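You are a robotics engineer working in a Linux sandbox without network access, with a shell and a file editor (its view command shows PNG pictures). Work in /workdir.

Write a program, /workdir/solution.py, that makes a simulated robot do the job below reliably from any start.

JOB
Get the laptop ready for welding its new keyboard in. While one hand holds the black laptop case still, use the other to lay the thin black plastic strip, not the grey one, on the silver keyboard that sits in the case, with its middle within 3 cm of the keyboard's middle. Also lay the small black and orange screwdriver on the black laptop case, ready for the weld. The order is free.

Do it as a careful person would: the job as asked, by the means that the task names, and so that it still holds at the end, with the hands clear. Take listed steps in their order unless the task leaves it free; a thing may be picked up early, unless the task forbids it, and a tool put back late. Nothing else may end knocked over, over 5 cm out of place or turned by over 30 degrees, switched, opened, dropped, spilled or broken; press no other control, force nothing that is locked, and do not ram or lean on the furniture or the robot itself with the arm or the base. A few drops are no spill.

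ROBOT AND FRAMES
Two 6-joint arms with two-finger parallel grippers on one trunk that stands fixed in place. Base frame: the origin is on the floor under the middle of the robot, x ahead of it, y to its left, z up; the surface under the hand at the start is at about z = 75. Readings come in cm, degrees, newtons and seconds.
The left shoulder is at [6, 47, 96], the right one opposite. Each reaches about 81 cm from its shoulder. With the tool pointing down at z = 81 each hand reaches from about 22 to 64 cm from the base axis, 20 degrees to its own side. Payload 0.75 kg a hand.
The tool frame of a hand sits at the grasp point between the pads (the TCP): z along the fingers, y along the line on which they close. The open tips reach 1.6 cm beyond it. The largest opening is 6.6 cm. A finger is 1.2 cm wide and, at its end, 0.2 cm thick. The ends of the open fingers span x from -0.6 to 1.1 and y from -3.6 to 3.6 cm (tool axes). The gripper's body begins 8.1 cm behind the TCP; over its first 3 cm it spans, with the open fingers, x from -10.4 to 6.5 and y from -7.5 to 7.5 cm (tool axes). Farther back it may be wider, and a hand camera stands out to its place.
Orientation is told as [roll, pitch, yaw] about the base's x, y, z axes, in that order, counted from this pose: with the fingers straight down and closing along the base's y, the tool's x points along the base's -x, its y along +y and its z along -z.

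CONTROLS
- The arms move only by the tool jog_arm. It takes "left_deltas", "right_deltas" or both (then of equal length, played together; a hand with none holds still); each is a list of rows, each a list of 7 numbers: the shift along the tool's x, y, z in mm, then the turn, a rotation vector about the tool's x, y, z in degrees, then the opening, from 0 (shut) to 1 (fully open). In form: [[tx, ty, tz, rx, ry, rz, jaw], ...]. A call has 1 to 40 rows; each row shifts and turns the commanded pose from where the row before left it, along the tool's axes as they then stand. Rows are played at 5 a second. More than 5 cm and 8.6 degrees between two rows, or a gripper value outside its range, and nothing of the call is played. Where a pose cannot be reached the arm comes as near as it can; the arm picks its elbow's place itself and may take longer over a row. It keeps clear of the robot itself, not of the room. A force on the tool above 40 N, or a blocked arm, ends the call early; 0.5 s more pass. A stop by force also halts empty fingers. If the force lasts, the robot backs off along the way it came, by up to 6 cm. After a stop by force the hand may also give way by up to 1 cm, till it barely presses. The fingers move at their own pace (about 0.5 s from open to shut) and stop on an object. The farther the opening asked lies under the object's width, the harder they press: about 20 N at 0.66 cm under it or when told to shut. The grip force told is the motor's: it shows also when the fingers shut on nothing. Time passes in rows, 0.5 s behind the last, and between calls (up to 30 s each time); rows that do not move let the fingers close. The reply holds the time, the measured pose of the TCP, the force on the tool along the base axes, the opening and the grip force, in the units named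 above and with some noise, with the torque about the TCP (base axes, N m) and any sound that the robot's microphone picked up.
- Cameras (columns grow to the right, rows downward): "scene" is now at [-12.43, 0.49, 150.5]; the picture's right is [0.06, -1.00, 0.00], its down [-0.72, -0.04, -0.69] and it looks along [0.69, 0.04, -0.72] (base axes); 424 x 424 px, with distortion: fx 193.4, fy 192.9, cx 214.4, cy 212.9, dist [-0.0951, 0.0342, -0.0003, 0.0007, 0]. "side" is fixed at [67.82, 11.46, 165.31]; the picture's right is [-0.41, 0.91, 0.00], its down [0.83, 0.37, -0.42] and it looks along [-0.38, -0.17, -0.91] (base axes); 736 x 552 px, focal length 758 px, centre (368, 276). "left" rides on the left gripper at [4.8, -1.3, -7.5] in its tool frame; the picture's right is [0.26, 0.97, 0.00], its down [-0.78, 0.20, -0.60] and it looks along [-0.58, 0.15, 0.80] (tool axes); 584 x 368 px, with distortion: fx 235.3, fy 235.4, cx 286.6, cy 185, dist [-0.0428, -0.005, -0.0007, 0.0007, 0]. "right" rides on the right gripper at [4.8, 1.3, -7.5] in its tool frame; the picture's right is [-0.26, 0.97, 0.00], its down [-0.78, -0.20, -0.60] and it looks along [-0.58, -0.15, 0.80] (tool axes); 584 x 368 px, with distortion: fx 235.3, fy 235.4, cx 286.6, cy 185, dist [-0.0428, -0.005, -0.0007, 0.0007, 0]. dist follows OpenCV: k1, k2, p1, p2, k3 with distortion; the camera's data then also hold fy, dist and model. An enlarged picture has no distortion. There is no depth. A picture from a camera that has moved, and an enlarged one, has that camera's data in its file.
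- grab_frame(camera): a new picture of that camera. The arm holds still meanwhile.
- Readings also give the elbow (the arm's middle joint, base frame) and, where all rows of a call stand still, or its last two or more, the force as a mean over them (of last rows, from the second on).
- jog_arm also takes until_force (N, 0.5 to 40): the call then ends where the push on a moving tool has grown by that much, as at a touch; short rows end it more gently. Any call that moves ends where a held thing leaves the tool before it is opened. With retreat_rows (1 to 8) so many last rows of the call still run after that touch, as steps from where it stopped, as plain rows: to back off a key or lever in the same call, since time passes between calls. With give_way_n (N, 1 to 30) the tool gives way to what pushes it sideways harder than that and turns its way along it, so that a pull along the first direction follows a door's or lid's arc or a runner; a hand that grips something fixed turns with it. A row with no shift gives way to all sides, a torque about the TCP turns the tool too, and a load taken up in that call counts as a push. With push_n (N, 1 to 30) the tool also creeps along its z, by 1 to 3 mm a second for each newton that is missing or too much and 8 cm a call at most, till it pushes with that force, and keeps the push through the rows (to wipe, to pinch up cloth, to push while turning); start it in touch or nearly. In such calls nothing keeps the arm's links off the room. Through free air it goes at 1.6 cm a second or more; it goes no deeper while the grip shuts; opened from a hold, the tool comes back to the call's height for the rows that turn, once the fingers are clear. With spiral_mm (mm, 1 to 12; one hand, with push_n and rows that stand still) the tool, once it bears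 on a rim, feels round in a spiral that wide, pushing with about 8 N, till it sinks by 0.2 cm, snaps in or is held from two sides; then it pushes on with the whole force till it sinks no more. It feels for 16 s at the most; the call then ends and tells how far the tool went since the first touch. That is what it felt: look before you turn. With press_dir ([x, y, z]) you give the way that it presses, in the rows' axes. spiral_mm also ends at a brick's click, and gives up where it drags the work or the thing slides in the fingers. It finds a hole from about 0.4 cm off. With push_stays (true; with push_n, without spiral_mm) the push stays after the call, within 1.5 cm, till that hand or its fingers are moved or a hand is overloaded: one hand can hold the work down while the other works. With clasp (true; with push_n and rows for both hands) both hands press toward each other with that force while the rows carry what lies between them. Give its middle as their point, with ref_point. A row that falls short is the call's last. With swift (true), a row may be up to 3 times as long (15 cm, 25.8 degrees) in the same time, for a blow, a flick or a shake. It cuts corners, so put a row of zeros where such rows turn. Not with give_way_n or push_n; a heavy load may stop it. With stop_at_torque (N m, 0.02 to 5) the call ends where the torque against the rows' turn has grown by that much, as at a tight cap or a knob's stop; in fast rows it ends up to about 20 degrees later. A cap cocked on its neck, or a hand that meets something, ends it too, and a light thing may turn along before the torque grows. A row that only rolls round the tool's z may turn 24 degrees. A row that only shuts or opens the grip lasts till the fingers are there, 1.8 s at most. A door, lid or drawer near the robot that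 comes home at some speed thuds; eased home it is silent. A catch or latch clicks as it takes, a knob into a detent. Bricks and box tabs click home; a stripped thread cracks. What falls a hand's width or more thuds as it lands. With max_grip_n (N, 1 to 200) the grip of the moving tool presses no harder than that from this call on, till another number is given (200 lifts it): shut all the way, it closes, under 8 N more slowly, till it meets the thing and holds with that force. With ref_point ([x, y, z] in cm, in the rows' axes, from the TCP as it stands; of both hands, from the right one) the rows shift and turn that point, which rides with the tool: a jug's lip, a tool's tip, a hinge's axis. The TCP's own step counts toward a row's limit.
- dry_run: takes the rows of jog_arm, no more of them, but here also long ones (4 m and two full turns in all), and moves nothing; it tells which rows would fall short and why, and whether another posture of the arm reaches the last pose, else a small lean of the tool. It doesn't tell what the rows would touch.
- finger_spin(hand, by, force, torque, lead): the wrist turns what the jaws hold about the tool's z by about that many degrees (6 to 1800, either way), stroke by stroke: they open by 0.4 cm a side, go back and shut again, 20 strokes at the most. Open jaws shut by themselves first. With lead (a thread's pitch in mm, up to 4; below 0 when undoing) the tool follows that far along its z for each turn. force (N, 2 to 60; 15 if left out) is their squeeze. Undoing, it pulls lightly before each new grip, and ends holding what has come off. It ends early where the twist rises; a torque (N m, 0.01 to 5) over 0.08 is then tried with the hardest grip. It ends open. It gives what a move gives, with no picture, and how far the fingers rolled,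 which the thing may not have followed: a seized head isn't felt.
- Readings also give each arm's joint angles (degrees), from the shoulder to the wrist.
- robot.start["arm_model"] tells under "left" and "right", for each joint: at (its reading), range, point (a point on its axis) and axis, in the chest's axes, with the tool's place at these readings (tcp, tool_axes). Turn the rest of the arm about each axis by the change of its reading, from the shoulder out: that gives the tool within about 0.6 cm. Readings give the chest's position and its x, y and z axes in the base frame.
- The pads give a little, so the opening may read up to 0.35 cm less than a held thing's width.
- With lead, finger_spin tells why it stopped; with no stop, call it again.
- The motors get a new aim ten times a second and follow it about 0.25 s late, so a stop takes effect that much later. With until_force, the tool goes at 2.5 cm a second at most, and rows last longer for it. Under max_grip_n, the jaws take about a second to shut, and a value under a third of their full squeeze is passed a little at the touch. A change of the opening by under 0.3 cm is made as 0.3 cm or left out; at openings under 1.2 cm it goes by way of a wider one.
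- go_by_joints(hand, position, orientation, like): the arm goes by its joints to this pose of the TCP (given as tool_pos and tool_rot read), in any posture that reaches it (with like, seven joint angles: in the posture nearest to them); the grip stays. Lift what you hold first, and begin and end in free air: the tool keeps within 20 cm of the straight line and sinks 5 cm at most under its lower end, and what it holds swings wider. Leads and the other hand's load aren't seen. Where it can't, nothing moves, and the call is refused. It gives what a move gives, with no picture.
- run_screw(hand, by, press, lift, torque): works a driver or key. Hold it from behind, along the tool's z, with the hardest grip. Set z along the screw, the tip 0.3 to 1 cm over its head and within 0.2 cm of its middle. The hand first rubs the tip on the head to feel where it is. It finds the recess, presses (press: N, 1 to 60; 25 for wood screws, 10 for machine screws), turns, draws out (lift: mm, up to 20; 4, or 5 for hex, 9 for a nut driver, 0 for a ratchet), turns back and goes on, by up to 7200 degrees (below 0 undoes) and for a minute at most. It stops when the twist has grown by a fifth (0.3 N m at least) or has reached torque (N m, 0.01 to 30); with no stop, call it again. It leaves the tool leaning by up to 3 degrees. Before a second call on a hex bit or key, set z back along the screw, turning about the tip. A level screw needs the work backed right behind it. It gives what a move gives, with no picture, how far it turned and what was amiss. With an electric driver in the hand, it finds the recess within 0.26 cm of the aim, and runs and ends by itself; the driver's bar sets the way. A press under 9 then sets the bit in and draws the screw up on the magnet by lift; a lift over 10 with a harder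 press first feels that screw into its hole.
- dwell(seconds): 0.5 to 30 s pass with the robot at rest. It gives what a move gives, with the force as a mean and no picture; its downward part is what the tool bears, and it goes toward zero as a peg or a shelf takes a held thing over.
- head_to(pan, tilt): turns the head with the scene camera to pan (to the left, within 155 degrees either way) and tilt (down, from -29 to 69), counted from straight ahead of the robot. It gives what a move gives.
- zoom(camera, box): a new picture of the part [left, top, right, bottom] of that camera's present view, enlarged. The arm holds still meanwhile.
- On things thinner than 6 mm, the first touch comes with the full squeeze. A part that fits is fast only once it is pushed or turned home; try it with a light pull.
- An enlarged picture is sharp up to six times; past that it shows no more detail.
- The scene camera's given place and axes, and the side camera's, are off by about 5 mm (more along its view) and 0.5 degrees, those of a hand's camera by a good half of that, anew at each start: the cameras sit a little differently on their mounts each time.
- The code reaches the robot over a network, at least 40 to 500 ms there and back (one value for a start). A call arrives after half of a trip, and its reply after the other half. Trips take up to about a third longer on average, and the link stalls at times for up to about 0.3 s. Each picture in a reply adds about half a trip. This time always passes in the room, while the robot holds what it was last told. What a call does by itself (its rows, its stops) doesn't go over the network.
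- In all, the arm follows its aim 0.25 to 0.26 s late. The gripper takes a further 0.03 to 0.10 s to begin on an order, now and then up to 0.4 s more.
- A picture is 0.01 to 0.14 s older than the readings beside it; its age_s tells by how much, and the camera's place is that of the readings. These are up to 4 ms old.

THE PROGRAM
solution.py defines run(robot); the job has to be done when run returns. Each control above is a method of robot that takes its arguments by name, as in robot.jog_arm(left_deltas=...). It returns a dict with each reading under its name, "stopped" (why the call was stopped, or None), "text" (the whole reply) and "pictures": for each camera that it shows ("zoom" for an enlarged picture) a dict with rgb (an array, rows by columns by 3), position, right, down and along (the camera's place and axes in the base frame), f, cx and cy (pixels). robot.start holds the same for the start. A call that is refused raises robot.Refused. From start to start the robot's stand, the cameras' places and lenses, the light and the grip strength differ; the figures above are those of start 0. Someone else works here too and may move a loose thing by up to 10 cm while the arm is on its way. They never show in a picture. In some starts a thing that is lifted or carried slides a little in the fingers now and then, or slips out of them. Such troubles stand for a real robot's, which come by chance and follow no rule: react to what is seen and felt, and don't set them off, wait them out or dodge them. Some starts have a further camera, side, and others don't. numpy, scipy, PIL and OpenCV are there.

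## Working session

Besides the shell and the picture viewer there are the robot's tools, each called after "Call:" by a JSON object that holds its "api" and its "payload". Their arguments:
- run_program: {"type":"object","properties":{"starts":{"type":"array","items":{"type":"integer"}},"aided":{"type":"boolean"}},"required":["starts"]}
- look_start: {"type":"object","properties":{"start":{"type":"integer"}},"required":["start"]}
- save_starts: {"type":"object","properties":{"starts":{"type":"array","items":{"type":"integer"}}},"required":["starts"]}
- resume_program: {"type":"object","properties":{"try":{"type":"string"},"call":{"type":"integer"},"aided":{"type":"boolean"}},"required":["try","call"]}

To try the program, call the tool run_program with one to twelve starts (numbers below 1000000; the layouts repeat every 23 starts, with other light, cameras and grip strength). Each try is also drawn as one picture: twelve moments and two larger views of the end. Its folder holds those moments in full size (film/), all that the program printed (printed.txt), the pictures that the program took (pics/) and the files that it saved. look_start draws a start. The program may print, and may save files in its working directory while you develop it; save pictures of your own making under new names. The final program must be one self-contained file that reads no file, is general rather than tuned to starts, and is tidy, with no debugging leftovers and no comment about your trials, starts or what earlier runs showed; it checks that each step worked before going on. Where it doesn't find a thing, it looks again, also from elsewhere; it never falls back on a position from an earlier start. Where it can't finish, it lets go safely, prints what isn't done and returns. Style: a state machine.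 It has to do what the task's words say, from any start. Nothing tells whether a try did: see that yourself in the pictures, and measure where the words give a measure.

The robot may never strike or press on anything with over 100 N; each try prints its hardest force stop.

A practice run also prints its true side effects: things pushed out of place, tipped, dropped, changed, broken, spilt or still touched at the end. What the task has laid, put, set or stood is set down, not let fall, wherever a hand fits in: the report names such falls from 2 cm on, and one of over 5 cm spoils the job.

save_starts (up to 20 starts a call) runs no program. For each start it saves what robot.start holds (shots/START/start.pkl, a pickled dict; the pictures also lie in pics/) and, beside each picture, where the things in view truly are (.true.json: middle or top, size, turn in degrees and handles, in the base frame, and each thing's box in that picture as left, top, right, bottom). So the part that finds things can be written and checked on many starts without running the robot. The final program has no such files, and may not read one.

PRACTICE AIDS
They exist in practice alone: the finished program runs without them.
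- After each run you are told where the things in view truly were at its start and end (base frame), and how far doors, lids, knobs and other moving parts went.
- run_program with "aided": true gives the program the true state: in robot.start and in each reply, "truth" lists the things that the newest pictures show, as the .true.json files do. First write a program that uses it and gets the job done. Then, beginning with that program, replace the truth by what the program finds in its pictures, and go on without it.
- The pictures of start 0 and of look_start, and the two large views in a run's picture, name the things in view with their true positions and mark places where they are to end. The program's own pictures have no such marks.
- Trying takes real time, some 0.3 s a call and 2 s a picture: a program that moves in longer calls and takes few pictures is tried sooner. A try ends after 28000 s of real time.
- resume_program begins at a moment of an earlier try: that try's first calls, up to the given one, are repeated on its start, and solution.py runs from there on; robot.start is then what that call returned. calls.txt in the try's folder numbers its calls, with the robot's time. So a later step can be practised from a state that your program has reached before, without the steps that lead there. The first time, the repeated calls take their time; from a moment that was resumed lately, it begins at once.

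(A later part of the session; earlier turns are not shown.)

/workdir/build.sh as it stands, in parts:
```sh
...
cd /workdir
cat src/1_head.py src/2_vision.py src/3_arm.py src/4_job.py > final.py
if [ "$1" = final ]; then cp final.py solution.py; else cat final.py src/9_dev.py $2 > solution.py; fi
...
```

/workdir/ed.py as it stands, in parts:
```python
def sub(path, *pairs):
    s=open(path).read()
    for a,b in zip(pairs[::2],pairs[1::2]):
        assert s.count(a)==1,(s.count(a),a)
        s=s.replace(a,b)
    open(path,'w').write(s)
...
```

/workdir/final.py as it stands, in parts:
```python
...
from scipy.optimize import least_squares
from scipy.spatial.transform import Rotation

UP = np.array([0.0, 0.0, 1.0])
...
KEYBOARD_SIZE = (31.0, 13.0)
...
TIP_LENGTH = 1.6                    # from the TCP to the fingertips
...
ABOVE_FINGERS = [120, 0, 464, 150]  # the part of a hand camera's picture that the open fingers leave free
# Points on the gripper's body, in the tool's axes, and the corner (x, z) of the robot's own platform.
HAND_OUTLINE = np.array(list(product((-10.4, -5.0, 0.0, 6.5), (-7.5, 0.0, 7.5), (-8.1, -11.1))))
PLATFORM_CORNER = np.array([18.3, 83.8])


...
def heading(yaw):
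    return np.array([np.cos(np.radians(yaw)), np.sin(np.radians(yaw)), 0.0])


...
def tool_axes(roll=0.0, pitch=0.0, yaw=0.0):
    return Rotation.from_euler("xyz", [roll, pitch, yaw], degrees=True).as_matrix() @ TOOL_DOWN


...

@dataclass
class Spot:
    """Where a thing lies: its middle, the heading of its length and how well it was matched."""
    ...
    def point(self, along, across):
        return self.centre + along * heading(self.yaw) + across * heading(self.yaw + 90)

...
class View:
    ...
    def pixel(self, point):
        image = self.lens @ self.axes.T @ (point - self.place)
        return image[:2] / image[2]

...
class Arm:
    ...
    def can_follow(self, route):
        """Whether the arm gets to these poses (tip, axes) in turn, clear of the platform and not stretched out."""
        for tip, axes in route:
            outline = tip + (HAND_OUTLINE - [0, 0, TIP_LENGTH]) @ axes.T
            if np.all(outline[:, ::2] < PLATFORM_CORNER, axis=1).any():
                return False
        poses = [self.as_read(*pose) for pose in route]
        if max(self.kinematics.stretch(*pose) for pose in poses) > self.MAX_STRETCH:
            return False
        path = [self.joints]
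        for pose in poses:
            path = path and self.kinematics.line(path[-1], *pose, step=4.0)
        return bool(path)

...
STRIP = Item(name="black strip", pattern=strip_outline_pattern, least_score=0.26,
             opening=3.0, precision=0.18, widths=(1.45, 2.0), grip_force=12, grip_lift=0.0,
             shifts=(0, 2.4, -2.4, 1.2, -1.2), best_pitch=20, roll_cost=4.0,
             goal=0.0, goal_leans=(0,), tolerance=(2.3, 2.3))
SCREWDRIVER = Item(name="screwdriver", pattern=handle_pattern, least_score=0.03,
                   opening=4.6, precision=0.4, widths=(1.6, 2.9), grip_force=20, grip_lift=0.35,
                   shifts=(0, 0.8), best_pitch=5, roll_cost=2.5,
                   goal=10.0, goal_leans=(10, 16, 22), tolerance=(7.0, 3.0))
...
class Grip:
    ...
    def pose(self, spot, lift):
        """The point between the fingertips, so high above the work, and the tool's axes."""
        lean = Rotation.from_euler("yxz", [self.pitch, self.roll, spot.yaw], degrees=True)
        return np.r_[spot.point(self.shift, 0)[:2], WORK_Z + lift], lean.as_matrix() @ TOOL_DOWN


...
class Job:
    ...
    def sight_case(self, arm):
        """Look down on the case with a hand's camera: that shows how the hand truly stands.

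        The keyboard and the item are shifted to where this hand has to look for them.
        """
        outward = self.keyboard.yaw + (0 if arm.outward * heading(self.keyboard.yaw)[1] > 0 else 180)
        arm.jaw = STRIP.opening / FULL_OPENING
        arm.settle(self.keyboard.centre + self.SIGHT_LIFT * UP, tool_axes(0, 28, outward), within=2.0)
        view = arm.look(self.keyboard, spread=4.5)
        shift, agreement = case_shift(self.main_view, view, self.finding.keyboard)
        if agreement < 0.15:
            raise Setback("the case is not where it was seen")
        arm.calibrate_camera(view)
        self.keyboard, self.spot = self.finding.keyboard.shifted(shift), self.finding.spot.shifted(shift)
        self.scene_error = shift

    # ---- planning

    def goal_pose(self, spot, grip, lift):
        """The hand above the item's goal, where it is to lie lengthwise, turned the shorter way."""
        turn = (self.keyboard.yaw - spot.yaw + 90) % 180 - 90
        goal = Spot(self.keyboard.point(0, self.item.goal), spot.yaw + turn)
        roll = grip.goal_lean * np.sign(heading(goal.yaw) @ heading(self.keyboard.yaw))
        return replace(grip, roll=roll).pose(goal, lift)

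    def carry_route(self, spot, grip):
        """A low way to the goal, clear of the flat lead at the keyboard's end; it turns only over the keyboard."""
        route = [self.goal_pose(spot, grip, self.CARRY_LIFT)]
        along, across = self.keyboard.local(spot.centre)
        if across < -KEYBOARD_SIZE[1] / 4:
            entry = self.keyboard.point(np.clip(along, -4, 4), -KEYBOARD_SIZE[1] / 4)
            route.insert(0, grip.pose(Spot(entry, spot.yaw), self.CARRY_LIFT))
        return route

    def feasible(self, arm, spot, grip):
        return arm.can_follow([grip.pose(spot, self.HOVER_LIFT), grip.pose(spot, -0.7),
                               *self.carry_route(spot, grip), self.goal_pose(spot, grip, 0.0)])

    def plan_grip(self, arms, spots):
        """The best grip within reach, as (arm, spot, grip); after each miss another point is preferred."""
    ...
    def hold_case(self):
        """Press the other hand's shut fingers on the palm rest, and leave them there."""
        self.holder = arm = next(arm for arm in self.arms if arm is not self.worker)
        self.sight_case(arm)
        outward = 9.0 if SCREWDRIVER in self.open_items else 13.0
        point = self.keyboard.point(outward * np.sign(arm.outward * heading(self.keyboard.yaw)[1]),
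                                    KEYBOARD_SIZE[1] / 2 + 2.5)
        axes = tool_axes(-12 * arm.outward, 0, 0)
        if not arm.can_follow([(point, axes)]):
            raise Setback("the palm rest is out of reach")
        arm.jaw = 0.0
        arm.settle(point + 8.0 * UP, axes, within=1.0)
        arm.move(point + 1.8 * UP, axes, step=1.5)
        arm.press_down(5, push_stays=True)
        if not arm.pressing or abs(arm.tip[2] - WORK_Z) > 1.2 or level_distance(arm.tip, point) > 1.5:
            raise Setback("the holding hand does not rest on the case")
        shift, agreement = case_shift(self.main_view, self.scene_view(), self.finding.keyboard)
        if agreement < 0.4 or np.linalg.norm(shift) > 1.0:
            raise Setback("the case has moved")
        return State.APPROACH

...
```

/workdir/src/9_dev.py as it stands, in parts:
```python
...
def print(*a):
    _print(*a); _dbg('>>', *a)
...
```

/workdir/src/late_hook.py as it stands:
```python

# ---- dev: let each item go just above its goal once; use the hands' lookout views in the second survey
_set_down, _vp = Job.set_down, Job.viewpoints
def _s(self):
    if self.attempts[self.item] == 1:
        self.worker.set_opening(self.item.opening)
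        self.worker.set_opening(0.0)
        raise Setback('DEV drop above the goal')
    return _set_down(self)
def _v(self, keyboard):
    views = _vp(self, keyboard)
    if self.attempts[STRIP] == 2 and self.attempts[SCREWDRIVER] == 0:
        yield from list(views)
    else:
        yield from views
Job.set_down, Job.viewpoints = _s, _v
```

View /workdir/runs/025_start119/film.png

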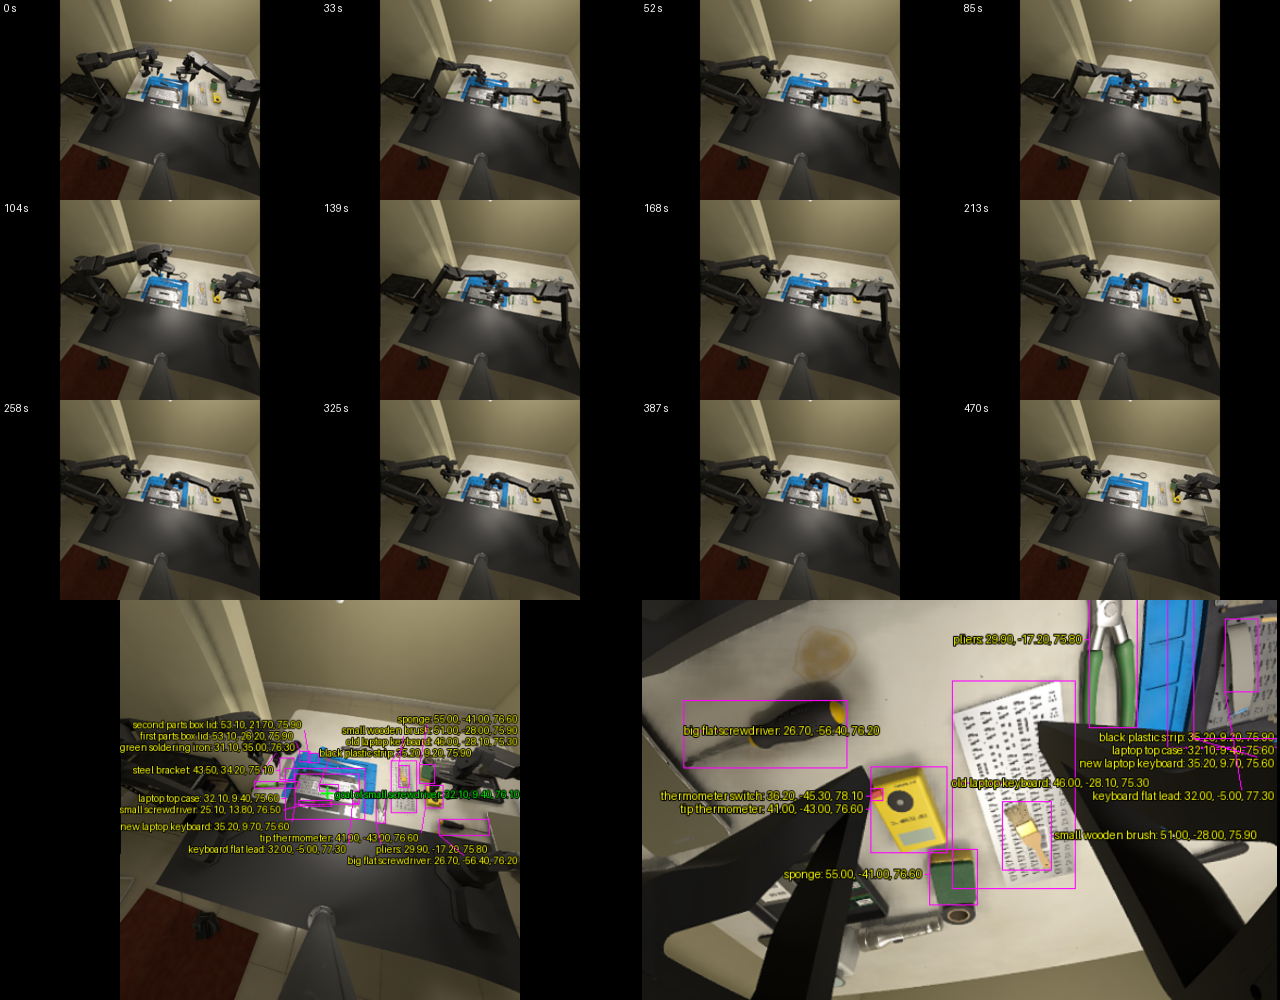

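```bash
cd /workdir && grep -h -E "plan" runs/024*/out.txt runs/023*/out.txt | awk '{print $2,$3}' | sort | uniq -c; sed -n 276,292p runs/025_start119/out.txt | cut -c1-200; sed -n 262,276p runs/025_start119/out.txt | cut -c1-200; grep -n -B12 -A12 "the right arm does not get" runs/025_start125/out.txt | sed -n 1,60p | cut -c1-190; python - <<'EOF'
import pickle
s,l=pickle.load(open('/workdir/runs/025_start119/log.pkl','rb'))
print(s['arm_model']['left'])
EOF
```

```text
      6 left 71
     16 left 72
     19 left 73
      2 left 75
      2 right -83
      3 right -84
      2 right -85
      2 right -87
      1 right -88
      1 right -90
      8 right -91
     10 right -92
      2 right 263
     22 right 268
>> ALIGN: jog_arm was stopped: stopped in row 3 (left hand): the force on the tool passed its limit at 48 N (the readings are from after the stop) (hand on the other arm); the commanded pose is now th
#121 t=241.7 follow<move<_m l n=5 p=[36.68, 8.84, 86.31] r=[-10.3, 0.7, -89.8] F=[-1.0, 1.8, -9.1] w=3.0  
      aim [36.12  9.17 83.7 ] miss [ 0.37 -0.3   1.02] [-0.9 -1.1  0.4]
#122 t=242.6 follow<move<_m l n=2 p=[36.16, 9.34, 85.17] r=[-11.6, 1.8, -90.6] F=[0.3, -1.8, 4.7] w=3.0  
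      aim [36.12  9.17 83.7 ] miss [-0.19  0.24 -0.11] [ 0.2  0.2 -0.3]
#123 t=246.4 follow<move<_m l n=16 p=[27.95, 32.75, 96.6] r=[-1.8, 3.0, 1.0] F=[10.5, -7.5, 0.3] w=6.61  
      aim [28.  33.  94.7] miss [-0.03 -0.29  0.3 ] [-1.4 -0.6  0.2]
#124 t=248.6 follow<move<_m r n=8 p=[26.3, 0.37, 86.22] r=[16.7, 3.6, -7.4] F=[-1.5, -3.2, -8.5] w=0.0  
      aim [26.12  0.46 83.7 ] miss [0.18 0.29 0.97] [ 1.  -0.5  0.1]
#125 t=249.3 follow<move<_m r n=1 p=[25.94, -0.19, 85.32] r=[15.3, 4.4, -7.6] F=[2.4, 4.4, 5.9] w=0.0  
      aim [26.12  0.46 83.7 ] miss [-0.2  -0.31  0.06] [-0.4  0.3 -0.1]
#126 t=251.9 follow<move<_m r n=10 p=[27.86, -32.65, 96.2] r=[4.6, 3.4, -6.1] F=[11.7, 6.5, 0.7] w=6.58  
      aim [ 28.  -33.   94.7] miss [-0.14  0.39 -0.1 ] [ 1.6 -0.1  0.3]
#127 zoom {'camera': 'scene', 'box': [174, 118, 312, 256]}
   keyboard_pattern [35.8 10.2 75.7] yaw=90.0 s=0.44
   handle_pattern [56.4  -7.27 77.  ] yaw=-92.0 s=0.37
   dark_bar_pattern [35.95  9.75 75.7 ] yaw=-91.0 s=0.78
#115 grab_frame {'camera': 'left'}
   E=[ 0.4 -3.3 -0.9] shift=[-0.28  0.05  0.  ]
   strip_outline_pattern [35.43  8.97 75.7 ] yaw=-91.0 s=0.48
#116 t=236.5 follow<move<_m l n=4 p=[36.45, 9.19, 80.69] r=[-11.2, 2.1, -90.9] F=[-7.4, 14.2, 13.0] w=3.0  
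      aim [35.45 10.17 77.3 ] miss [ 0.78 -0.9   1.81] [-2.4 -1.1  0.1]
#117 grab_frame {'camera': 'left'}
   E=[ 0.5 -3.4 -0.8] shift=[-0.28  0.05  0.  ]
   strip_outline_pattern [35.52  8.84 75.7 ] yaw=-91.8 s=0.41
#118 t=238.2 follow<move<_m l n=3 p=[36.51, 9.08, 80.58] r=[-10.8, 1.6, -90.7] F=[16.0, -11.2, 29.1] w=3.0  
      aim [35.55 10.04 77.3 ] miss [ 0.75 -0.9   1.69] [-2.9 -1.6  1. ]
#119 grab_frame {'camera': 'left'}
   E=[ 0.4 -3.6 -0.8] shift=[-0.28  0.05  0.  ]
   strip_outline_pattern [35.58  8.87 75.7 ] yaw=-91.8 s=0.40
#120 t=240.1 follow<move<_m l n=3 p=[36.34, 9.11, 80.58] r=[-11.4, 1.6, -90.3] F=[9.1, -10.9, 1.0] w=3.0  stopped in row 3 (left hand): the force on the tool passed its limit at 48 N (the readings are
>> ALIGN: jog_arm was stopped: stopped in row 3 (left hand): the force on the tool passed its limit at 48 N (the readings are from after the stop) (hand on the other arm); the commanded pose is now th
199-#87 t=193.5 follow<move<_m l n=4 p=[35.44, 5.48, 81.7] r=[0.1, 15.6, -88.5] F=[16.3, -8.5, 12.2] w=3.01  
200-      aim [35.56  5.95 83.7 ] miss [-0.08  0.02 -3.52] [ 0.1  0.1 -0.2]
201-#88 t=194.7 follow<move<_m r n=6 p=[24.95, 0.55, 76.95] r=[12.7, -3.2, 3.5] F=[-1.8, 9.9, -4.9] w=0.0  
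202-      aim [24.96  0.92 80.7 ] miss [-0.03 -0.01 -5.31] [-0.   0.  -0.1]
203-#89 t=195.9 follow<move<_m r n=6 p=[24.91, 0.54, 76.97] r=[12.6, -3.1, 3.5] F=[-2.3, 9.3, -5.1] w=0.0  
204-      aim [24.96  0.92 80.7 ] miss [-0.07 -0.02 -5.29] [-0.1  0.1 -0.1]
205-#90 t=197.1 follow<move<_m r n=6 p=[24.88, 0.53, 76.97] r=[12.5, -3.1, 3.5] F=[-1.0, 9.5, -5.2] w=0.0  
206-      aim [24.96  0.92 80.7 ] miss [-0.1  -0.04 -5.29] [-0.2  0.1 -0.1]
207-#91 t=198.3 follow<move<_m r n=6 p=[24.86, 0.52, 76.97] r=[12.5, -3.1, 3.5] F=[-2.0, 9.3, -5.2] w=0.0  
208-      aim [24.96  0.92 80.7 ] miss [-0.12 -0.05 -5.29] [-0.2  0.1 -0.1]
209-#92 t=199.4 follow<move<_m r n=6 p=[24.83, 0.49, 76.95] r=[12.5, -3.1, 3.5] F=[-3.2, 8.0, -4.9] w=0.0  
210-      aim [24.96  0.92 80.7 ] miss [-0.15 -0.08 -5.31] [-0.2  0.1 -0.1]
211:>> RECOVER: the right arm does not get to its aim
212-#93 t=201.1 follow<move<_m l n=4 p=[34.98, 5.98, 82.09] r=[-1.0, 17.2, -88.9] F=[5.7, 7.8, 2.5] w=3.01  
213-      aim [35.4  6.  83.7] miss [-0.4   0.52 -3.12] [1.6 0.8 0.2]
214-#94 t=202.2 follow<move<_m l n=4 p=[34.96, 5.99, 82.12] r=[-1.2, 17.3, -89.4] F=[6.0, 6.1, 2.3] w=3.01  
215-      aim [35.4  6.  83.7] miss [-0.43  0.54 -3.09] [ 1.7  1.  -0.2]
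216-#95 t=203.4 follow<move<_m l n=4 p=[34.95, 5.98, 82.14] r=[-1.2, 17.3, -89.6] F=[6.4, 6.2, 2.6] w=3.01  
217-      aim [35.4  6.  83.7] miss [-0.43  0.53 -3.07] [ 1.7  1.  -0.4]
218-#96 t=204.6 follow<move<_m l n=4 p=[34.94, 5.98, 82.14] r=[-1.2, 17.3, -89.7] F=[6.4, 4.4, 2.7] w=3.01  
219-      aim [35.4  6.  83.7] miss [-0.44  0.53 -3.07] [ 1.7  1.  -0.5]
220-#97 t=205.7 follow<move<_m l n=4 p=[34.93, 5.99, 82.18] r=[-1.2, 17.3, -89.8] F=[7.3, 4.2, 2.9] w=3.01  
221-      aim [35.4  6.  83.7] miss [-0.45  0.54 -3.03] [ 1.7  1.  -0.6]
222-#98 t=207.3 follow<move<_m r n=6 p=[24.14, -0.09, 76.96] r=[10.3, -2.6, 5.9] F=[-4.1, 12.6, -14.0] w=0.0  
223-      aim [24.49  0.84 80.7 ] miss [-0.4  -0.63 -5.31] [-1.7  0.9  0.6]
224-#99 t=208.5 follow<move<_m r n=6 p=[24.09, -0.14, 76.97] r=[10.1, -2.5, 5.9] F=[-4.5, 11.7, -12.7] w=0.0  
225-      aim [24.49  0.84 80.7 ] miss [-0.45 -0.68 -5.3 ] [-1.9  1.   0.7]
226-#100 t=209.7 follow<move<_m r n=6 p=[24.06, -0.15, 76.99] r=[10.1, -2.5, 5.9] F=[-5.8, 9.3, -12.8] w=0.0  
227-      aim [24.49  0.84 80.7 ] miss [-0.48 -0.69 -5.28] [-1.9  1.   0.7]
228-#101 t=210.9 follow<move<_m r n=6 p=[24.05, -0.15, 77.01] r=[10.1, -2.5, 5.9] F=[-6.4, 8.0, -13.1] w=0.0  
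229-      aim [24.49  0.84 80.7 ] miss [-0.49 -0.69 -5.26] [-1.9  1.   0.7]
230-#102 t=212.1 follow<move<_m r n=6 p=[24.03, -0.15, 77.02] r=[10.1, -2.4, 5.8] F=[-6.7, 8.8, -11.9] w=0.0  
231-      aim [24.49  0.84 80.7 ] miss [-0.51 -0.69 -5.25] [-1.9  1.1  0.6]
232:>> RECOVER: the right arm does not get to its aim
233-#103 t=213.5 follow<move<_m l n=3 p=[34.36, 5.97, 82.72] r=[-2.3, 18.4, -91.6] F=[0.5, 8.5, -2.0] w=3.01  
234-      aim [34.75  6.33 83.7 ] miss [-0.38  0.21 -2.47] [ 1.3  0.8 -0.9]
235-#104 t=214.7 follow<move<_m l n=3 p=[34.26, 5.88, 82.8] r=[-2.6, 18.2, -92.3] F=[5.2, 0.5, 0.6] w=3.01  
236-      aim [34.75  6.33 83.7 ] miss [-0.49  0.12 -2.4 ] [ 1.1  1.1 -1.5]
237-#105 t=215.9 follow<move<_m l n=3 p=[34.14, 5.8, 82.87] r=[-2.7, 18.2, -92.8] F=[5.7, -0.3, 0.6] w=3.01  
238-      aim [34.75  6.33 83.7 ] miss [-0.6   0.04 -2.33] [ 1.1  1.3 -1.9]
239-#106 t=217.1 follow<move<_m l n=3 p=[34.14, 5.78, 82.9] r=[-2.7, 18.2, -92.9] F=[6.3, -1.4, 0.6] w=3.01  
240-      aim [34.75  6.33 83.7 ] miss [-0.6   0.02 -2.3 ] [ 1.1  1.3 -2. ]
241-#107 t=218.2 follow<move<_m l n=3 p=[34.14, 5.77, 82.92] r=[-2.7, 18.1, -92.9] F=[6.1, -1.2, 1.2] w=3.01  
242-      aim [34.75  6.33 83.7 ] miss [-0.6   0.01 -2.28] [ 1.   1.3 -2. ]
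243-#108 t=219.8 follow<move<_m r n=6 p=[24.13, -0.61, 77.57] r=[9.0, -2.1, 6.3] F=[-0.5, 14.2, -19.4] w=0.0  
244-      aim [2.43e+01 8.00e-02 8.07e+01] miss [-0.24 -0.42 -4.71] [-1.1  0.6  0.4]
245-#109 t=221.0 follow<move<_m r n=5 p=[24.14, -0.61, 77.62] r=[9.0, -2.1, 6.2] F=[-2.1, 13.7, -18.6] w=0.0  
246-      aim [2.43e+01 8.00e-02 8.07e+01] miss [-0.23 -0.42 -4.66] [-1.1  0.6  0.3]
247-#110 t=222.2 follow<move<_m r n=5 p=[24.15, -0.58, 77.66] r=[9.0, -2.1, 6.1] F=[-1.5, 13.9, -18.7] w=0.0  
248-      aim [2.43e+01 8.00e-02 8.07e+01] miss [-0.22 -0.39 -4.62] [-1.1  0.6  0.2]
249-#111 t=223.4 follow<move<_m r n=5 p=[24.16, -0.58, 77.69] r=[9.1, -2.1, 6.1] F=[-1.8, 13.0, -18.3] w=0.0  
250-      aim [2.43e+01 8.00e-02 8.07e+01] miss [-0.21 -0.39 -4.59] [-1.   0.6  0.2]
251-#112 t=224.6 follow<move<_m r n=5 p=[24.16, -0.6, 77.75] r=[9.1, -2.1, 6.0] F=[-2.1, 12.3, -17.5] w=0.0  
252-      aim [2.43e+01 8.00e-02 8.07e+01] miss [-0.21 -0.41 -4.53] [-1.   0.6  0.1]
253:>> RECOVER: the right arm does not get to its aim
254-#113 t=226.0 follow<move<_m l n=2 p=[33.95, 5.74, 84.1] r=[-2.9, 18.4, -92.9] F=[0.6, 5.2, -2.4] w=3.01  
255-      aim [34.15  6.09 83.7 ] miss [-0.2   0.22 -1.09] [0.8 0.4 0.2]
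256-#114 t=227.1 follow<move<_m l n=2 p=[33.96, 5.74, 84.2] r=[-3.1, 18.4, -93.5] F=[1.6, 2.8, -2.2] w=3.01  
257-      aim [34.15  6.09 83.7 ] miss [-0.19  0.22 -0.99] [ 0.9  0.6 -0.3]
258-#115 t=228.3 follow<move<_m l n=1 p=[33.97, 5.73, 84.25] r=[-3.1, 18.4, -93.6] F=[2.9, 2.9, -1.3] w=3.01  
{'at': [41.4, 11.28, 0.01, 87.36, 0.03, 82.09, 41.26], 'range': [[-175.0, 175.0], [-104.0, 70.0], [0.0, 0.0], [2.0, 178.0], [-175.0, 175.0], [-105.0, 126.0], [-175.0, 175.0]], 'point': [[6.0, 47.0, -4.8], [6.0, 47.0, 0.0], [6.0, 47.0, 0.0], [14.78, 39.26, 28.26], [29.61, 26.18, 25.25], [37.03, 19.64, 23.75], [36.93, 19.73, 13.27]], 'axis': [[0.0, 0.0, -1.0], [0.6613, 0.7501, 0.0], [0.0, 0.0, 0.0], [0.6613, 0.7501, 0.0], [-0.7416, 0.6538, 0.1503], [0.6613, 0.7501, -0.0004], [0.01, -0.0082, 0.9999]], 'slides': [False, False, False, False, False, False, False], 'tcp': [36.84, 19.81, 3.77], 'tool_axes': [[-1.0, 0.0015, 0.0092], [0.0016, 1.0, 0.0082], [-0.0092, 0.0082, -0.9999]]}
```

```bash
cd /workdir && cat > t_close.py <<'EOF'
import pickle,glob,sys,numpy as np,cv2
import final as F
def mk(cls,d):
    o=cls.__new__(cls); o.__dict__.update(d); return o
ims=[]
for name in sys.argv[2:]:
    for e in pickle.load(open(f'runs/{name}/rec.pkl','rb')):
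        if e[0]=='search' and e[2]=='strip_outline_pattern' and e[4]['score']<float(sys.argv[1]):
            v=mk(F.View,e[1]); sp=mk(F.Spot,e[4]); im=v.rgb.copy()
            c=[v.pixel(sp.point(a*4.85,b*0.9)) for a,b in ((-1,-1),(1,-1),(1,1),(-1,1))]
            cv2.polylines(im,[np.rint(c).astype(np.int32)],True,(255,0,0),1)
            im=np.ascontiguousarray(im[:330,130:450]); cv2.putText(im,f"{name[-3:]} {sp.score:.2f} z{v.place[2]:.1f}",(5,15),0,0.5,(255,255,0),1); ims.append(im)
ims=ims[:12]
while len(ims)%4: ims.append(ims[0]*0)
cv2.imwrite('v/a.png',np.vstack([np.hstack(ims[i:i+4]) for i in range(0,len(ims),4)])[...,::-1]); print(len(ims))
EOF
python t_close.py 0.275 025_start119 025_start125
```

```text
12
```

View /workdir/v/a.png

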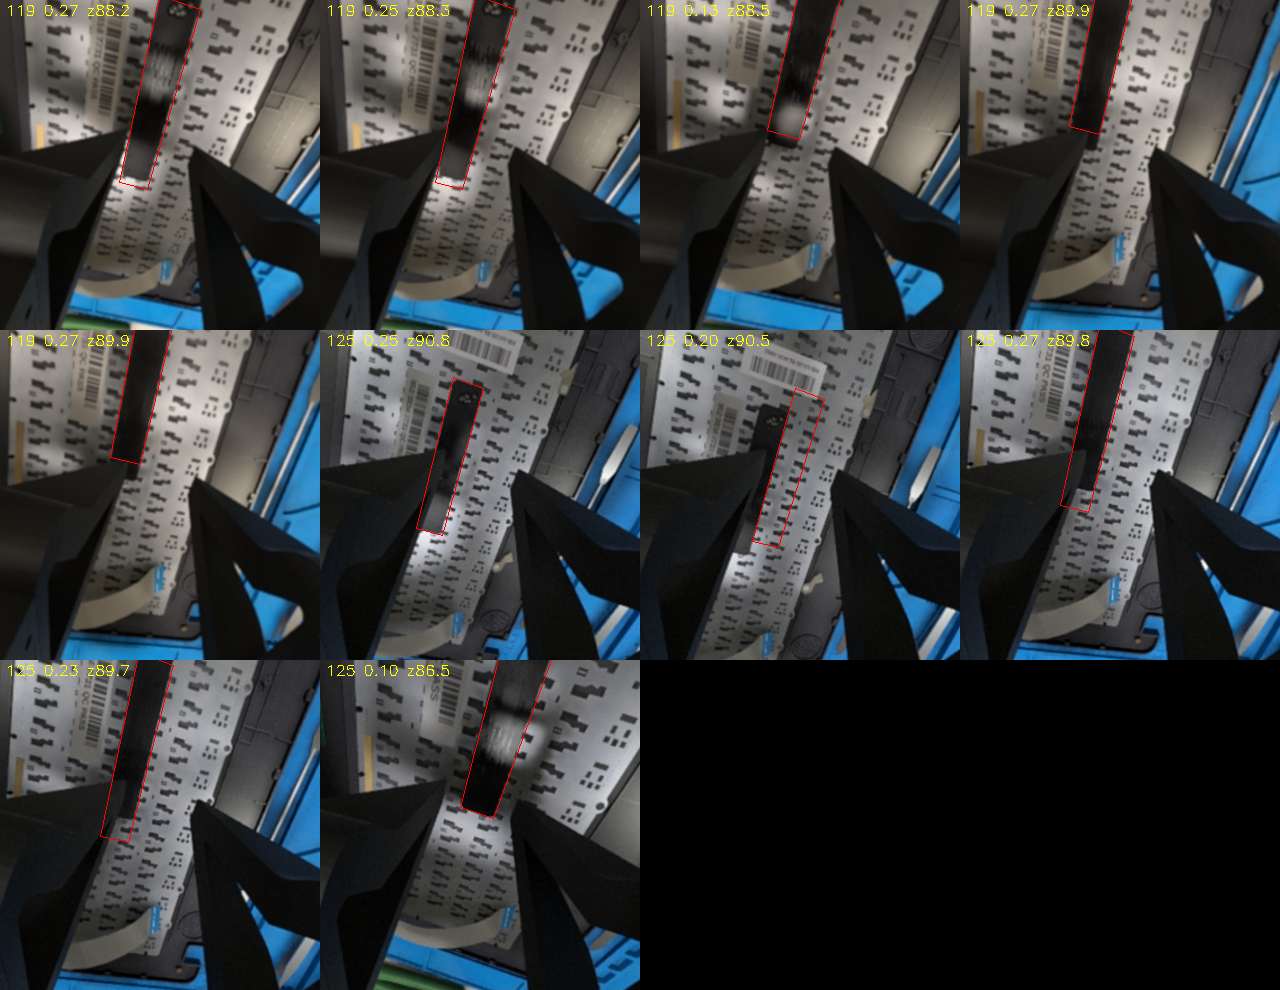

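```bash
cd /workdir && cp -r src src_bak_025 && cp final.py final_025.py && cat > /tmp/e3.py <<'EOF'
import sys; sys.path.insert(0,'/workdir')
from ed import sub, between
sub('src/1_head.py',
"""# Points on the gripper's body, in the tool's axes, and the corner (x, z) of the robot's own platform.
HAND_OUTLINE = np.array(list(product((-10.4, -5.0, 0.0, 6.5), (-7.5, 0.0, 7.5), (-8.1, -11.1))))
PLATFORM_CORNER = np.array([18.3, 83.8])
""","""PLATFORM_CORNER = (18.3, 83.8)      # x and z of the robot's own platform
# Points that fill the box round a gripper's body, from the TCP in the tool's axes.
HAND_BODY = np.mgrid[-10.4:6.5:7j, -7.5:7.5:7j, -20.0:-8.1:5j].reshape(3, -1).T
""",
"from scipy.spatial.transform import Rotation\n","from scipy.spatial.distance import cdist\nfrom scipy.spatial.transform import Rotation\n",
"""@dataclass
class Spot:""","""def hand_body(tip, axes):
    return tip + (HAND_BODY - [0, 0, TIP_LENGTH]) @ axes.T


@dataclass
class Spot:""")
sub('src/3_arm.py',
"""        for tip, axes in route:
            outline = tip + (HAND_OUTLINE - [0, 0, TIP_LENGTH]) @ axes.T
            if np.all(outline[:, ::2] < PLATFORM_CORNER, axis=1).any():
                return False
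""","""        if any(np.all(hand_body(*pose)[:, ::2] < PLATFORM_CORNER, axis=1).any() for pose in route):
            return False
""")
sub('src/4_job.py',
"""        outward = self.keyboard.yaw + (0 if arm.outward * heading(self.keyboard.yaw)[1] > 0 else 180)
        arm.jaw""","""        arm.jaw""",
"tool_axes(0, 28, outward), within=2.0)","tool_axes(0, 28, self.outward_yaw(arm)), within=2.0)",
"""    # ---- planning

""","""    # ---- planning

    def other(self, arm):
        return next(other for other in self.arms if other is not arm)

    def outward_yaw(self, arm):
        \"\"\"The heading along the keyboard towards this arm's own side.\"\"\"
        return self.keyboard.yaw + (0 if arm.outward * heading(self.keyboard.yaw)[1] > 0 else 180)

    def hold_pose(self, arm):
        \"\"\"The hand on the palm rest, beside the screwdriver if that is there, leaning away from the other hand.\"\"\"
        yaw, along = self.outward_yaw(arm), 10.0 if SCREWDRIVER in self.open_items else 13.0
        point = self.keyboard.point(0, KEYBOARD_SIZE[1] / 2 + 2.5) + along * heading(yaw)
        return point, tool_axes(0, 25, yaw - 10 * arm.outward)

""",
"""        return arm.can_follow([grip.pose(spot, self.HOVER_LIFT), grip.pose(spot, -0.7),
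                               *self.carry_route(spot, grip), self.goal_pose(spot, grip, 0.0)])
""","""        \"\"\"Whether the arm can take the item so and bring it to its goal, clear of a hand that holds the case.\"\"\"
        route = [grip.pose(spot, self.HOVER_LIFT), grip.pose(spot, -0.7),
                 *self.carry_route(spot, grip), self.goal_pose(spot, grip, 0.0)]
        if self.item is STRIP:
            holder = hand_body(*self.hold_pose(self.other(arm)))
            if any(cdist(hand_body(*pose), holder).min() < 1.5 for pose in route):
                return False
        return arm.can_follow(route)
""",
"""next(arm for arm in self.arms if arm is not self.worker)
        self.sight_case(arm)
        outward = 9.0 if SCREWDRIVER in self.open_items else 13.0
        point = self.keyboard.point(outward * np.sign(arm.outward * heading(self.keyboard.yaw)[1]),
                                    KEYBOARD_SIZE[1] / 2 + 2.5)
        axes = tool_axes(-12 * arm.outward, 0, 0)
""","""self.other(self.worker)
        self.sight_case(arm)
        point, axes = self.hold_pose(arm)
""")
EOF
python /tmp/e3.py && ./build.sh dev src/late_hook.py && cat t_far.py | head -40
```

```text
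import sys,pickle; sys.path.insert(0,'/workdir')
from final import *
from multiprocessing import Pool
cv2.setNumThreads(1)
D=pickle.load(open('/tmp/far.pkl','rb'))
def job(i):
    d=D[i]; v=d['view']; kb=d['keyboard']
    sd=search(v, handle_pattern, 13, np.r_[kb.centre[:2], HANDLE_Z], 40, ANY_YAW, 0.15)
    ch=v.dark_changes(d['back']).painted(sd, HANDLE_SIZE[0] + 3, HANDLE_SIZE[1] + 2, 255)
    s=search(ch, dark_bar_pattern, 15, kb.centre, 35, ANY_YAW, 0.15)
    s2=search(ch.painted(s,12,4,255), dark_bar_pattern, 15, kb.centre, 35, ANY_YAW, 0.3)
    return s.score,*d['true'].local(s.centre),(s.yaw-d['true'].yaw+90)%180-90,s2.score
if __name__=='__main__':
    idx=[i for i,d in enumerate(D) if not(d['run']=='014_start12' and d['n']>170)]
    with Pool() as P: R=np.array(P.map(job,idx))
    print('pos',np.sort(R[:,0])[[0,1,3,6,10,25]].round(2),'second',np.sort(R[:,4])[::-1][[0,1,3,6]].round(2))
    for j in np.where((abs(R[:,1])>0.7)|(abs(R[:,2])>0.5)|(abs(R[:,3])>4))[0]: print(D[idx[j]]['run'],D[idx[j]]['n'],R[j].round(2))
```

```bash
cd /workdir && cat > t_plan.py <<'EOF'
import sys,pickle,time,numpy as np,cv2
import final as N, final_025 as O
from multiprocessing import Pool
cv2.setNumThreads(1)
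s,log=pickle.load(open('runs/024_start124/log.pkl','rb'))
parked=next(e['r'] for e in reversed(log) if e['name']=='jog_arm')
class R: start=s; Refused=Exception
def plan(F,item,kb,c,yaw):
    j=F.Job(R); j.link.readings=parked; j.item=getattr(F,item); j.keyboard=F.Spot(np.array([*kb,75.7]),90.0)
    sp=F.Spot(np.array([*c,75.7]),yaw); t=time.process_time()
    try:
        a,sp,g=j.plan_grip(j.arms,[sp,F.Spot(sp.centre,yaw+180)]); r=(a.side[0],round((sp.yaw+180)%360-180),g.shift,g.roll,g.pitch,g.goal_lean)
    except F.Setback: r=None
    return r,time.process_time()-t
def job(a): return a,plan(O,*a),plan(N,*a)
if __name__=='__main__':
    rng=np.random.default_rng(0); cases=[]
    for kb in ((40.2,4.3),(35.2,9.3),(35.2,4.3)):
        k=np.array(kb)
        cases+= [('STRIP',kb,k+(12,2.5),74.),('SCREWDRIVER',kb,k+(20.5,-17.3),84.),('SCREWDRIVER',kb,k+(-10,0),89.),('STRIP',kb,k,89.),('STRIP',kb,k,-91.),('STRIP',kb,k,0.),('STRIP',kb,k+(0,-6),-88.)]
        for _ in range(40):
            r=10*np.sqrt(rng.random()); a=rng.uniform(0,6.28)
            cases.append(('STRIP',kb,k+(12,2.5)+r*np.array([np.cos(a),np.sin(a)]),74+rng.normal(0,25)))
            cases.append(('STRIP',kb,k+rng.uniform([-6,-9],[10,9]),rng.uniform(-90,90)))
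    with Pool() as P: res=P.map(job,cases)
    print('none old/new',sum(o[0] is None for _,o,n in res),sum(n[0] is None for _,o,n in res),len(res),'time max',max(o[1] for _,o,n in res),max(n[1] for _,o,n in res))
    for i,(a,o,n) in enumerate(res):
        if o[0]!=n[0] or i%87<7: print(a[0][:4],a[1],(a[2]-a[1]).round(1),round(a[3]),o[0],n[0] if o[0]!=n[0] else '=')
EOF
python t_plan.py | head -120
```

```text
none old/new 3 4 261 time max 1.917064173 6.3649571850000015
STRI (40.2, 4.3) [12.   2.5] 74 ('l', 74, 0, -3, 20, 0) =
SCRE (40.2, 4.3) [ 20.5 -17.3] 84 ('r', -96, 0, 6, 25, 10) =
SCRE (40.2, 4.3) [-10.   0.] 89 ('l', 89, 0, 0, 5, 10) =
STRI (40.2, 4.3) [0. 0.] 89 ('l', 89, 0, 0, 20, 0) =
STRI (40.2, 4.3) [0. 0.] -91 ('l', 89, 0, 0, 20, 0) =
STRI (40.2, 4.3) [0. 0.] 0 ('l', 0, 0, 0, 10, 0) ('l', -180, 0, 15, 35, 0)
STRI (40.2, 4.3) [ 0. -6.] -88 ('l', 92, 0, 0, 20, 0) ('r', -88, 0, 0, 20, 0)
STRI (40.2, 4.3) [9.7 3.3] 27 ('l', -153, 0, 3, 10, 0) ('l', 27, 0, -9, 10, 0)
STRI (40.2, 4.3) [5.5 0.5] -34 ('l', -34, -1.2, 0, 0, 0) ('l', -34, 0, 0, -25, 0)
STRI (40.2, 4.3) [-0.3  1.3] -32 ('l', -32, 0, 0, 10, 0) ('r', -32, 0, 18, 20, 0)
STRI (40.2, 4.3) [ 8.2 -4.9] 22 ('l', -158, 0, 15, 10, 0) ('r', 22, 0, 0, -25, 0)
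STRI (40.2, 4.3) [ 6.7 -4.8] -81 ('l', 99, 0, 0, 20, 0) ('r', -81, 0, 0, 20, 0)
STRI (40.2, 4.3) [ 3.3 -3.6] 31 ('l', -149, 0, 6, 10, 0) ('l', 31, 0, -9, 15, 0)
STRI (40.2, 4.3) [9.9 8.1] -7 ('l', -7, 0, 0, 0, 0) ('l', -7, 0, 0, -25, 0)
STRI (40.2, 4.3) [ 8.9 -8.3] 42 ('r', 42, 0, 0, -15, 0) ('r', -138, 0, -18, 20, 0)
STRI (40.2, 4.3) [-4.9 -2.8] -13 ('l', -13, 0, 0, 10, 0) ('r', -13, 0, 6, 20, 0)
STRI (40.2, 4.3) [-2.1  7. ] -49 ('l', -49, 0, 0, 10, 0) ('l', 131, 0, 3, 20, 0)
STRI (40.2, 4.3) [4.  8.3] -24 ('l', -24, 0, 0, 10, 0) ('l', -24, 0, 0, -25, 0)
STRI (40.2, 4.3) [7.8 6.9] 2 ('l', -178, 0, 0, 10, 0) ('l', 2, 0, 0, 5, 0)
STRI (40.2, 4.3) [6.  6.5] -46 ('l', -46, 0, 0, 5, 0) ('l', 134, 0, 6, 20, 0)
STRI (40.2, 4.3) [ 0.2 -7.9] 41 ('l', 41, 0, -9, 20, 0) ('r', -139, 0, -15, 25, 0)
STRI (40.2, 4.3) [-0.9  3.8] -7 ('l', -7, 0, 0, 10, 0) ('l', -7, 0, 0, -25, 0)
STRI (40.2, 4.3) [9.4 5.4] -3 ('l', -3, 0, 0, 0, 0) ('l', -3, 0, 0, -25, 0)
STRI (35.2, 9.3) [12.   2.5] 74 ('l', 74, 0, 0, 20, 0) =
SCRE (35.2, 9.3) [ 20.5 -17.3] 84 ('r', -96, 0, 0, 25, 10) =
SCRE (35.2, 9.3) [-10.   0.] 89 ('l', 89, 0, 0, 0, 10) =
STRI (35.2, 9.3) [0. 0.] 89 ('l', 89, 0, 0, 20, 0) =
STRI (35.2, 9.3) [0. 0.] -91 ('l', -91, 0, 0, 20, 0) ('l', 89, 0, 0, 20, 0)
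STRI (35.2, 9.3) [0. 0.] 0 ('l', 0, 0, 0, 20, 0) ('l', 0, 0, -6, -25, 0)
STRI (35.2, 9.3) [ 0. -6.] -88 ('l', 92, 0, 0, 20, 0) ('r', -88, 0, 0, 20, 0)
STRI (35.2, 9.3) [9.2 8. ] 138 ('l', -42, 0, 0, 20, 0) ('l', 138, 0, 6, 20, 0)
STRI (35.2, 9.3) [ 6.5 -0.3] -14 ('l', -14, 0, 0, 15, 0) ('l', -14, 0, -3, -25, 0)
STRI (35.2, 9.3) [20.   7.4] 51 ('l', -129, 0, 0, 20, 0) ('l', 51, 0, -3, 10, 0)
STRI (35.2, 9.3) [6.6 5.4] -32 ('l', -32, 0, 0, 20, 0) ('l', 148, 0, 12, 25, 0)
STRI (35.2, 9.3) [13.4 11.3] 133 ('l', -47, 0, 0, 20, 0) ('l', 133, 0, 3, 20, 0)
STRI (35.2, 9.3) [0.7 0.7] -70 ('l', -70, 0, 0, 20, 0) ('l', 110, 0, 0, 20, 0)
STRI (35.2, 9.3) [ 7.6 -6.5] 37 ('l', -143, 0, 0, 20, 0) ('l', 37, 0, -3, 20, 0)
STRI (35.2, 9.3) [-4.5 -2. ] -77 ('l', -77, 0, 0, 20, 0) ('l', 103, 0, 0, 20, 0)
STRI (35.2, 9.3) [ 3.4 -6.8] 78 ('l', 78, 0, 0, 20, 0) ('r', -102, 0, 0, 20, 0)
STRI (35.2, 9.3) [ 3.3 -8.3] 38 ('l', 38, 0, 0, 20, 0) ('l', 38, 0, 0, 25, 0)
STRI (35.2, 9.3) [15.4 -4.2] 90 ('l', 90, 0, 0, 20, 0) ('l', 90, 0, 0, 25, 0)
STRI (35.2, 9.3) [7.  8.9] -27 ('l', -27, 0, 0, 20, 0) ('l', 153, 0, 15, 25, 0)
STRI (35.2, 9.3) [1.  1.6] -67 ('l', -67, 0, 0, 20, 0) ('l', 113, 0, 0, 20, 0)
STRI (35.2, 9.3) [7.8 1.2] -3 ('l', -3, 0, 0, 15, 0) ('l', 177, -2.4, 6, 35, 0)
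STRI (35.2, 9.3) [-0.8 -5.8] 31 ('l', 31, 0, 0, 20, 0) ('l', 31, 2.4, 0, 20, 0)
STRI (35.2, 9.3) [-2.8  0.2] -86 ('l', -86, 0, 0, 20, 0) ('l', 94, 0, 0, 20, 0)
STRI (35.2, 9.3) [4.3 2. ] -77 ('l', -77, 0, 0, 20, 0) ('l', 103, 0, 0, 20, 0)
STRI (35.2, 9.3) [9.9 7.6] -63 ('l', -63, 0, 0, 20, 0) ('l', 117, 0, 0, 20, 0)
STRI (35.2, 9.3) [5.5 7.2] -28 ('l', -28, 0, 0, 20, 0) ('l', 152, 0, 15, 20, 0)
STRI (35.2, 9.3) [ 9.6 -7.1] -9 ('l', -9, -2.4, 0, 0, 0) None
STRI (35.2, 9.3) [4.3 4.1] -75 ('l', -75, 0, 0, 20, 0) ('l', 105, 0, 0, 20, 0)
STRI (35.2, 9.3) [-5.4 -5.5] 80 ('l', 80, 0, 0, 20, 0) ('r', -100, 0, 0, 20, 0)
STRI (35.2, 9.3) [ 0.8 -1.9] -54 ('l', -54, 0, 0, 20, 0) ('r', -54, 0, 6, 20, 0)
STRI (35.2, 9.3) [-0.8  8.8] -42 ('l', -42, 0, 0, 20, 0) ('l', 138, 0, 6, 20, 0)
STRI (35.2, 9.3) [6.1 1.5] 0 ('l', 0, 0, 0, 20, 0) ('l', 180, -2.4, 6, 35, 0)
STRI (35.2, 9.3) [ 6.4 -5.9] 14 ('l', -166, 0, 0, 20, 0) ('l', 14, 0, -3, 10, 0)
STRI (35.2, 9.3) [-4.2  2.2] -15 ('l', -15, 0, 0, 20, 0) ('l', -15, 0, -3, -25, 0)
STRI (35.2, 9.3) [5.7 0.4] -7 ('l', -7, 0, 0, 20, 0) ('l', 173, -2.4, 9, 35, 0)
STRI (35.2, 9.3) [ 5.1 -5.5] 85 ('l', 85, 0, 0, 20, 0) ('r', -95, 0, 0, 20, 0)
STRI (35.2, 9.3) [ 1.8 -0.4] -44 ('l', -44, 0, 0, 20, 0) ('l', 136, 0, 9, 25, 0)
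STRI (35.2, 9.3) [-2.5 -7.6] 9 ('l', 9, 0, 0, 20, 0) ('r', 9, 0, 0, -25, 0)
STRI (35.2, 9.3) [ 7.1 -1.8] -37 ('l', -37, 0, 0, 10, 0) ('l', 143, 0, 15, 20, 0)
STRI (35.2, 4.3) [12.   2.5] 74 ('l', 74, 0, 0, 20, 0) =
SCRE (35.2, 4.3) [ 20.5 -17.3] 84 ('r', -96, 0, 0, 15, 10) =
SCRE (35.2, 4.3) [-10.   0.] 89 ('l', 89, 0, 0, 0, 10) =
STRI (35.2, 4.3) [0. 0.] 89 ('l', 89, 0, 0, 20, 0) =
STRI (35.2, 4.3) [0. 0.] -91 ('l', 89, 0, 0, 20, 0) =
STRI (35.2, 4.3) [0. 0.] 0 ('l', 0, 0, 0, 15, 0) ('r', 0, 0, 9, 5, 0)
STRI (35.2, 4.3) [ 0. -6.] -88 ('l', 92, 0, 0, 20, 0) ('r', -88, 0, 0, 20, 0)
STRI (35.2, 4.3) [4.  1.7] -29 ('l', -29, 0, 0, 10, 0) ('r', -29, 0, 15, 10, 0)
STRI (35.2, 4.3) [ 3.8 -2.1] 12 ('l', -168, 0, 0, 15, 0) ('l', 12, 0, -3, 15, 0)
STRI (35.2, 4.3) [7.3 2.7] -45 ('l', -45, 0, 0, 5, 0) ('l', 135, 0, 9, 20, 0)
STRI (35.2, 4.3) [10.8 -3.1] 121 ('l', 121, 0, 0, 20, 0) ('l', 121, 2.4, 0, 20, 0)
STRI (35.2, 4.3) [3.1 7.2] -9 ('l', -9, 0, 0, 15, 0) ('l', -9, 0, 0, -25, 0)
STRI (35.2, 4.3) [ 2.5 -6. ] 55 ('l', 55, 0, 0, 20, 0) ('l', 55, 0, 0, 25, 0)
STRI (35.2, 4.3) [16.5  6.7] 36 ('l', -144, 0, 0, 15, 0) ('l', 36, 0, -6, 10, 0)
STRI (35.2, 4.3) [15.   6.3] 131 ('l', -49, 0, 0, 0, 0) ('l', 131, 0, 6, 20, 0)
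STRI (35.2, 4.3) [ 4.7 -1.3] -65 ('l', 115, 0, 0, 20, 0) ('r', -65, 0, 0, 20, 0)
STRI (35.2, 4.3) [13.7 -2.2] 32 ('l', -148, 0, 12, 15, 0) ('l', 32, 0, -15, 5, 0)
STRI (35.2, 4.3) [-4.9 -8.5] 30 ('l', 30, 0, 0, 20, 0) ('r', 30, 1.2, 3, -25, 0)
STRI (35.2, 4.3) [-0.7 -4.6] 41 ('l', 41, 0, 0, 20, 0) ('l', 41, 1.2, 0, 20, 0)
STRI (35.2, 4.3) [16.1  8.4] 43 ('l', -137, 0, 0, 15, 0) ('l', 43, 0, 0, 10, 0)
STRI (35.2, 4.3) [ 2.  -5.4] 77 ('l', 77, 0, 0, 20, 0) ('r', -103, 0, 0, 20, 0)
STRI (35.2, 4.3) [14.5  5. ] 11 ('l', -169, 0, 0, 15, 0) ('l', 11, 0, -6, 5, 0)
```

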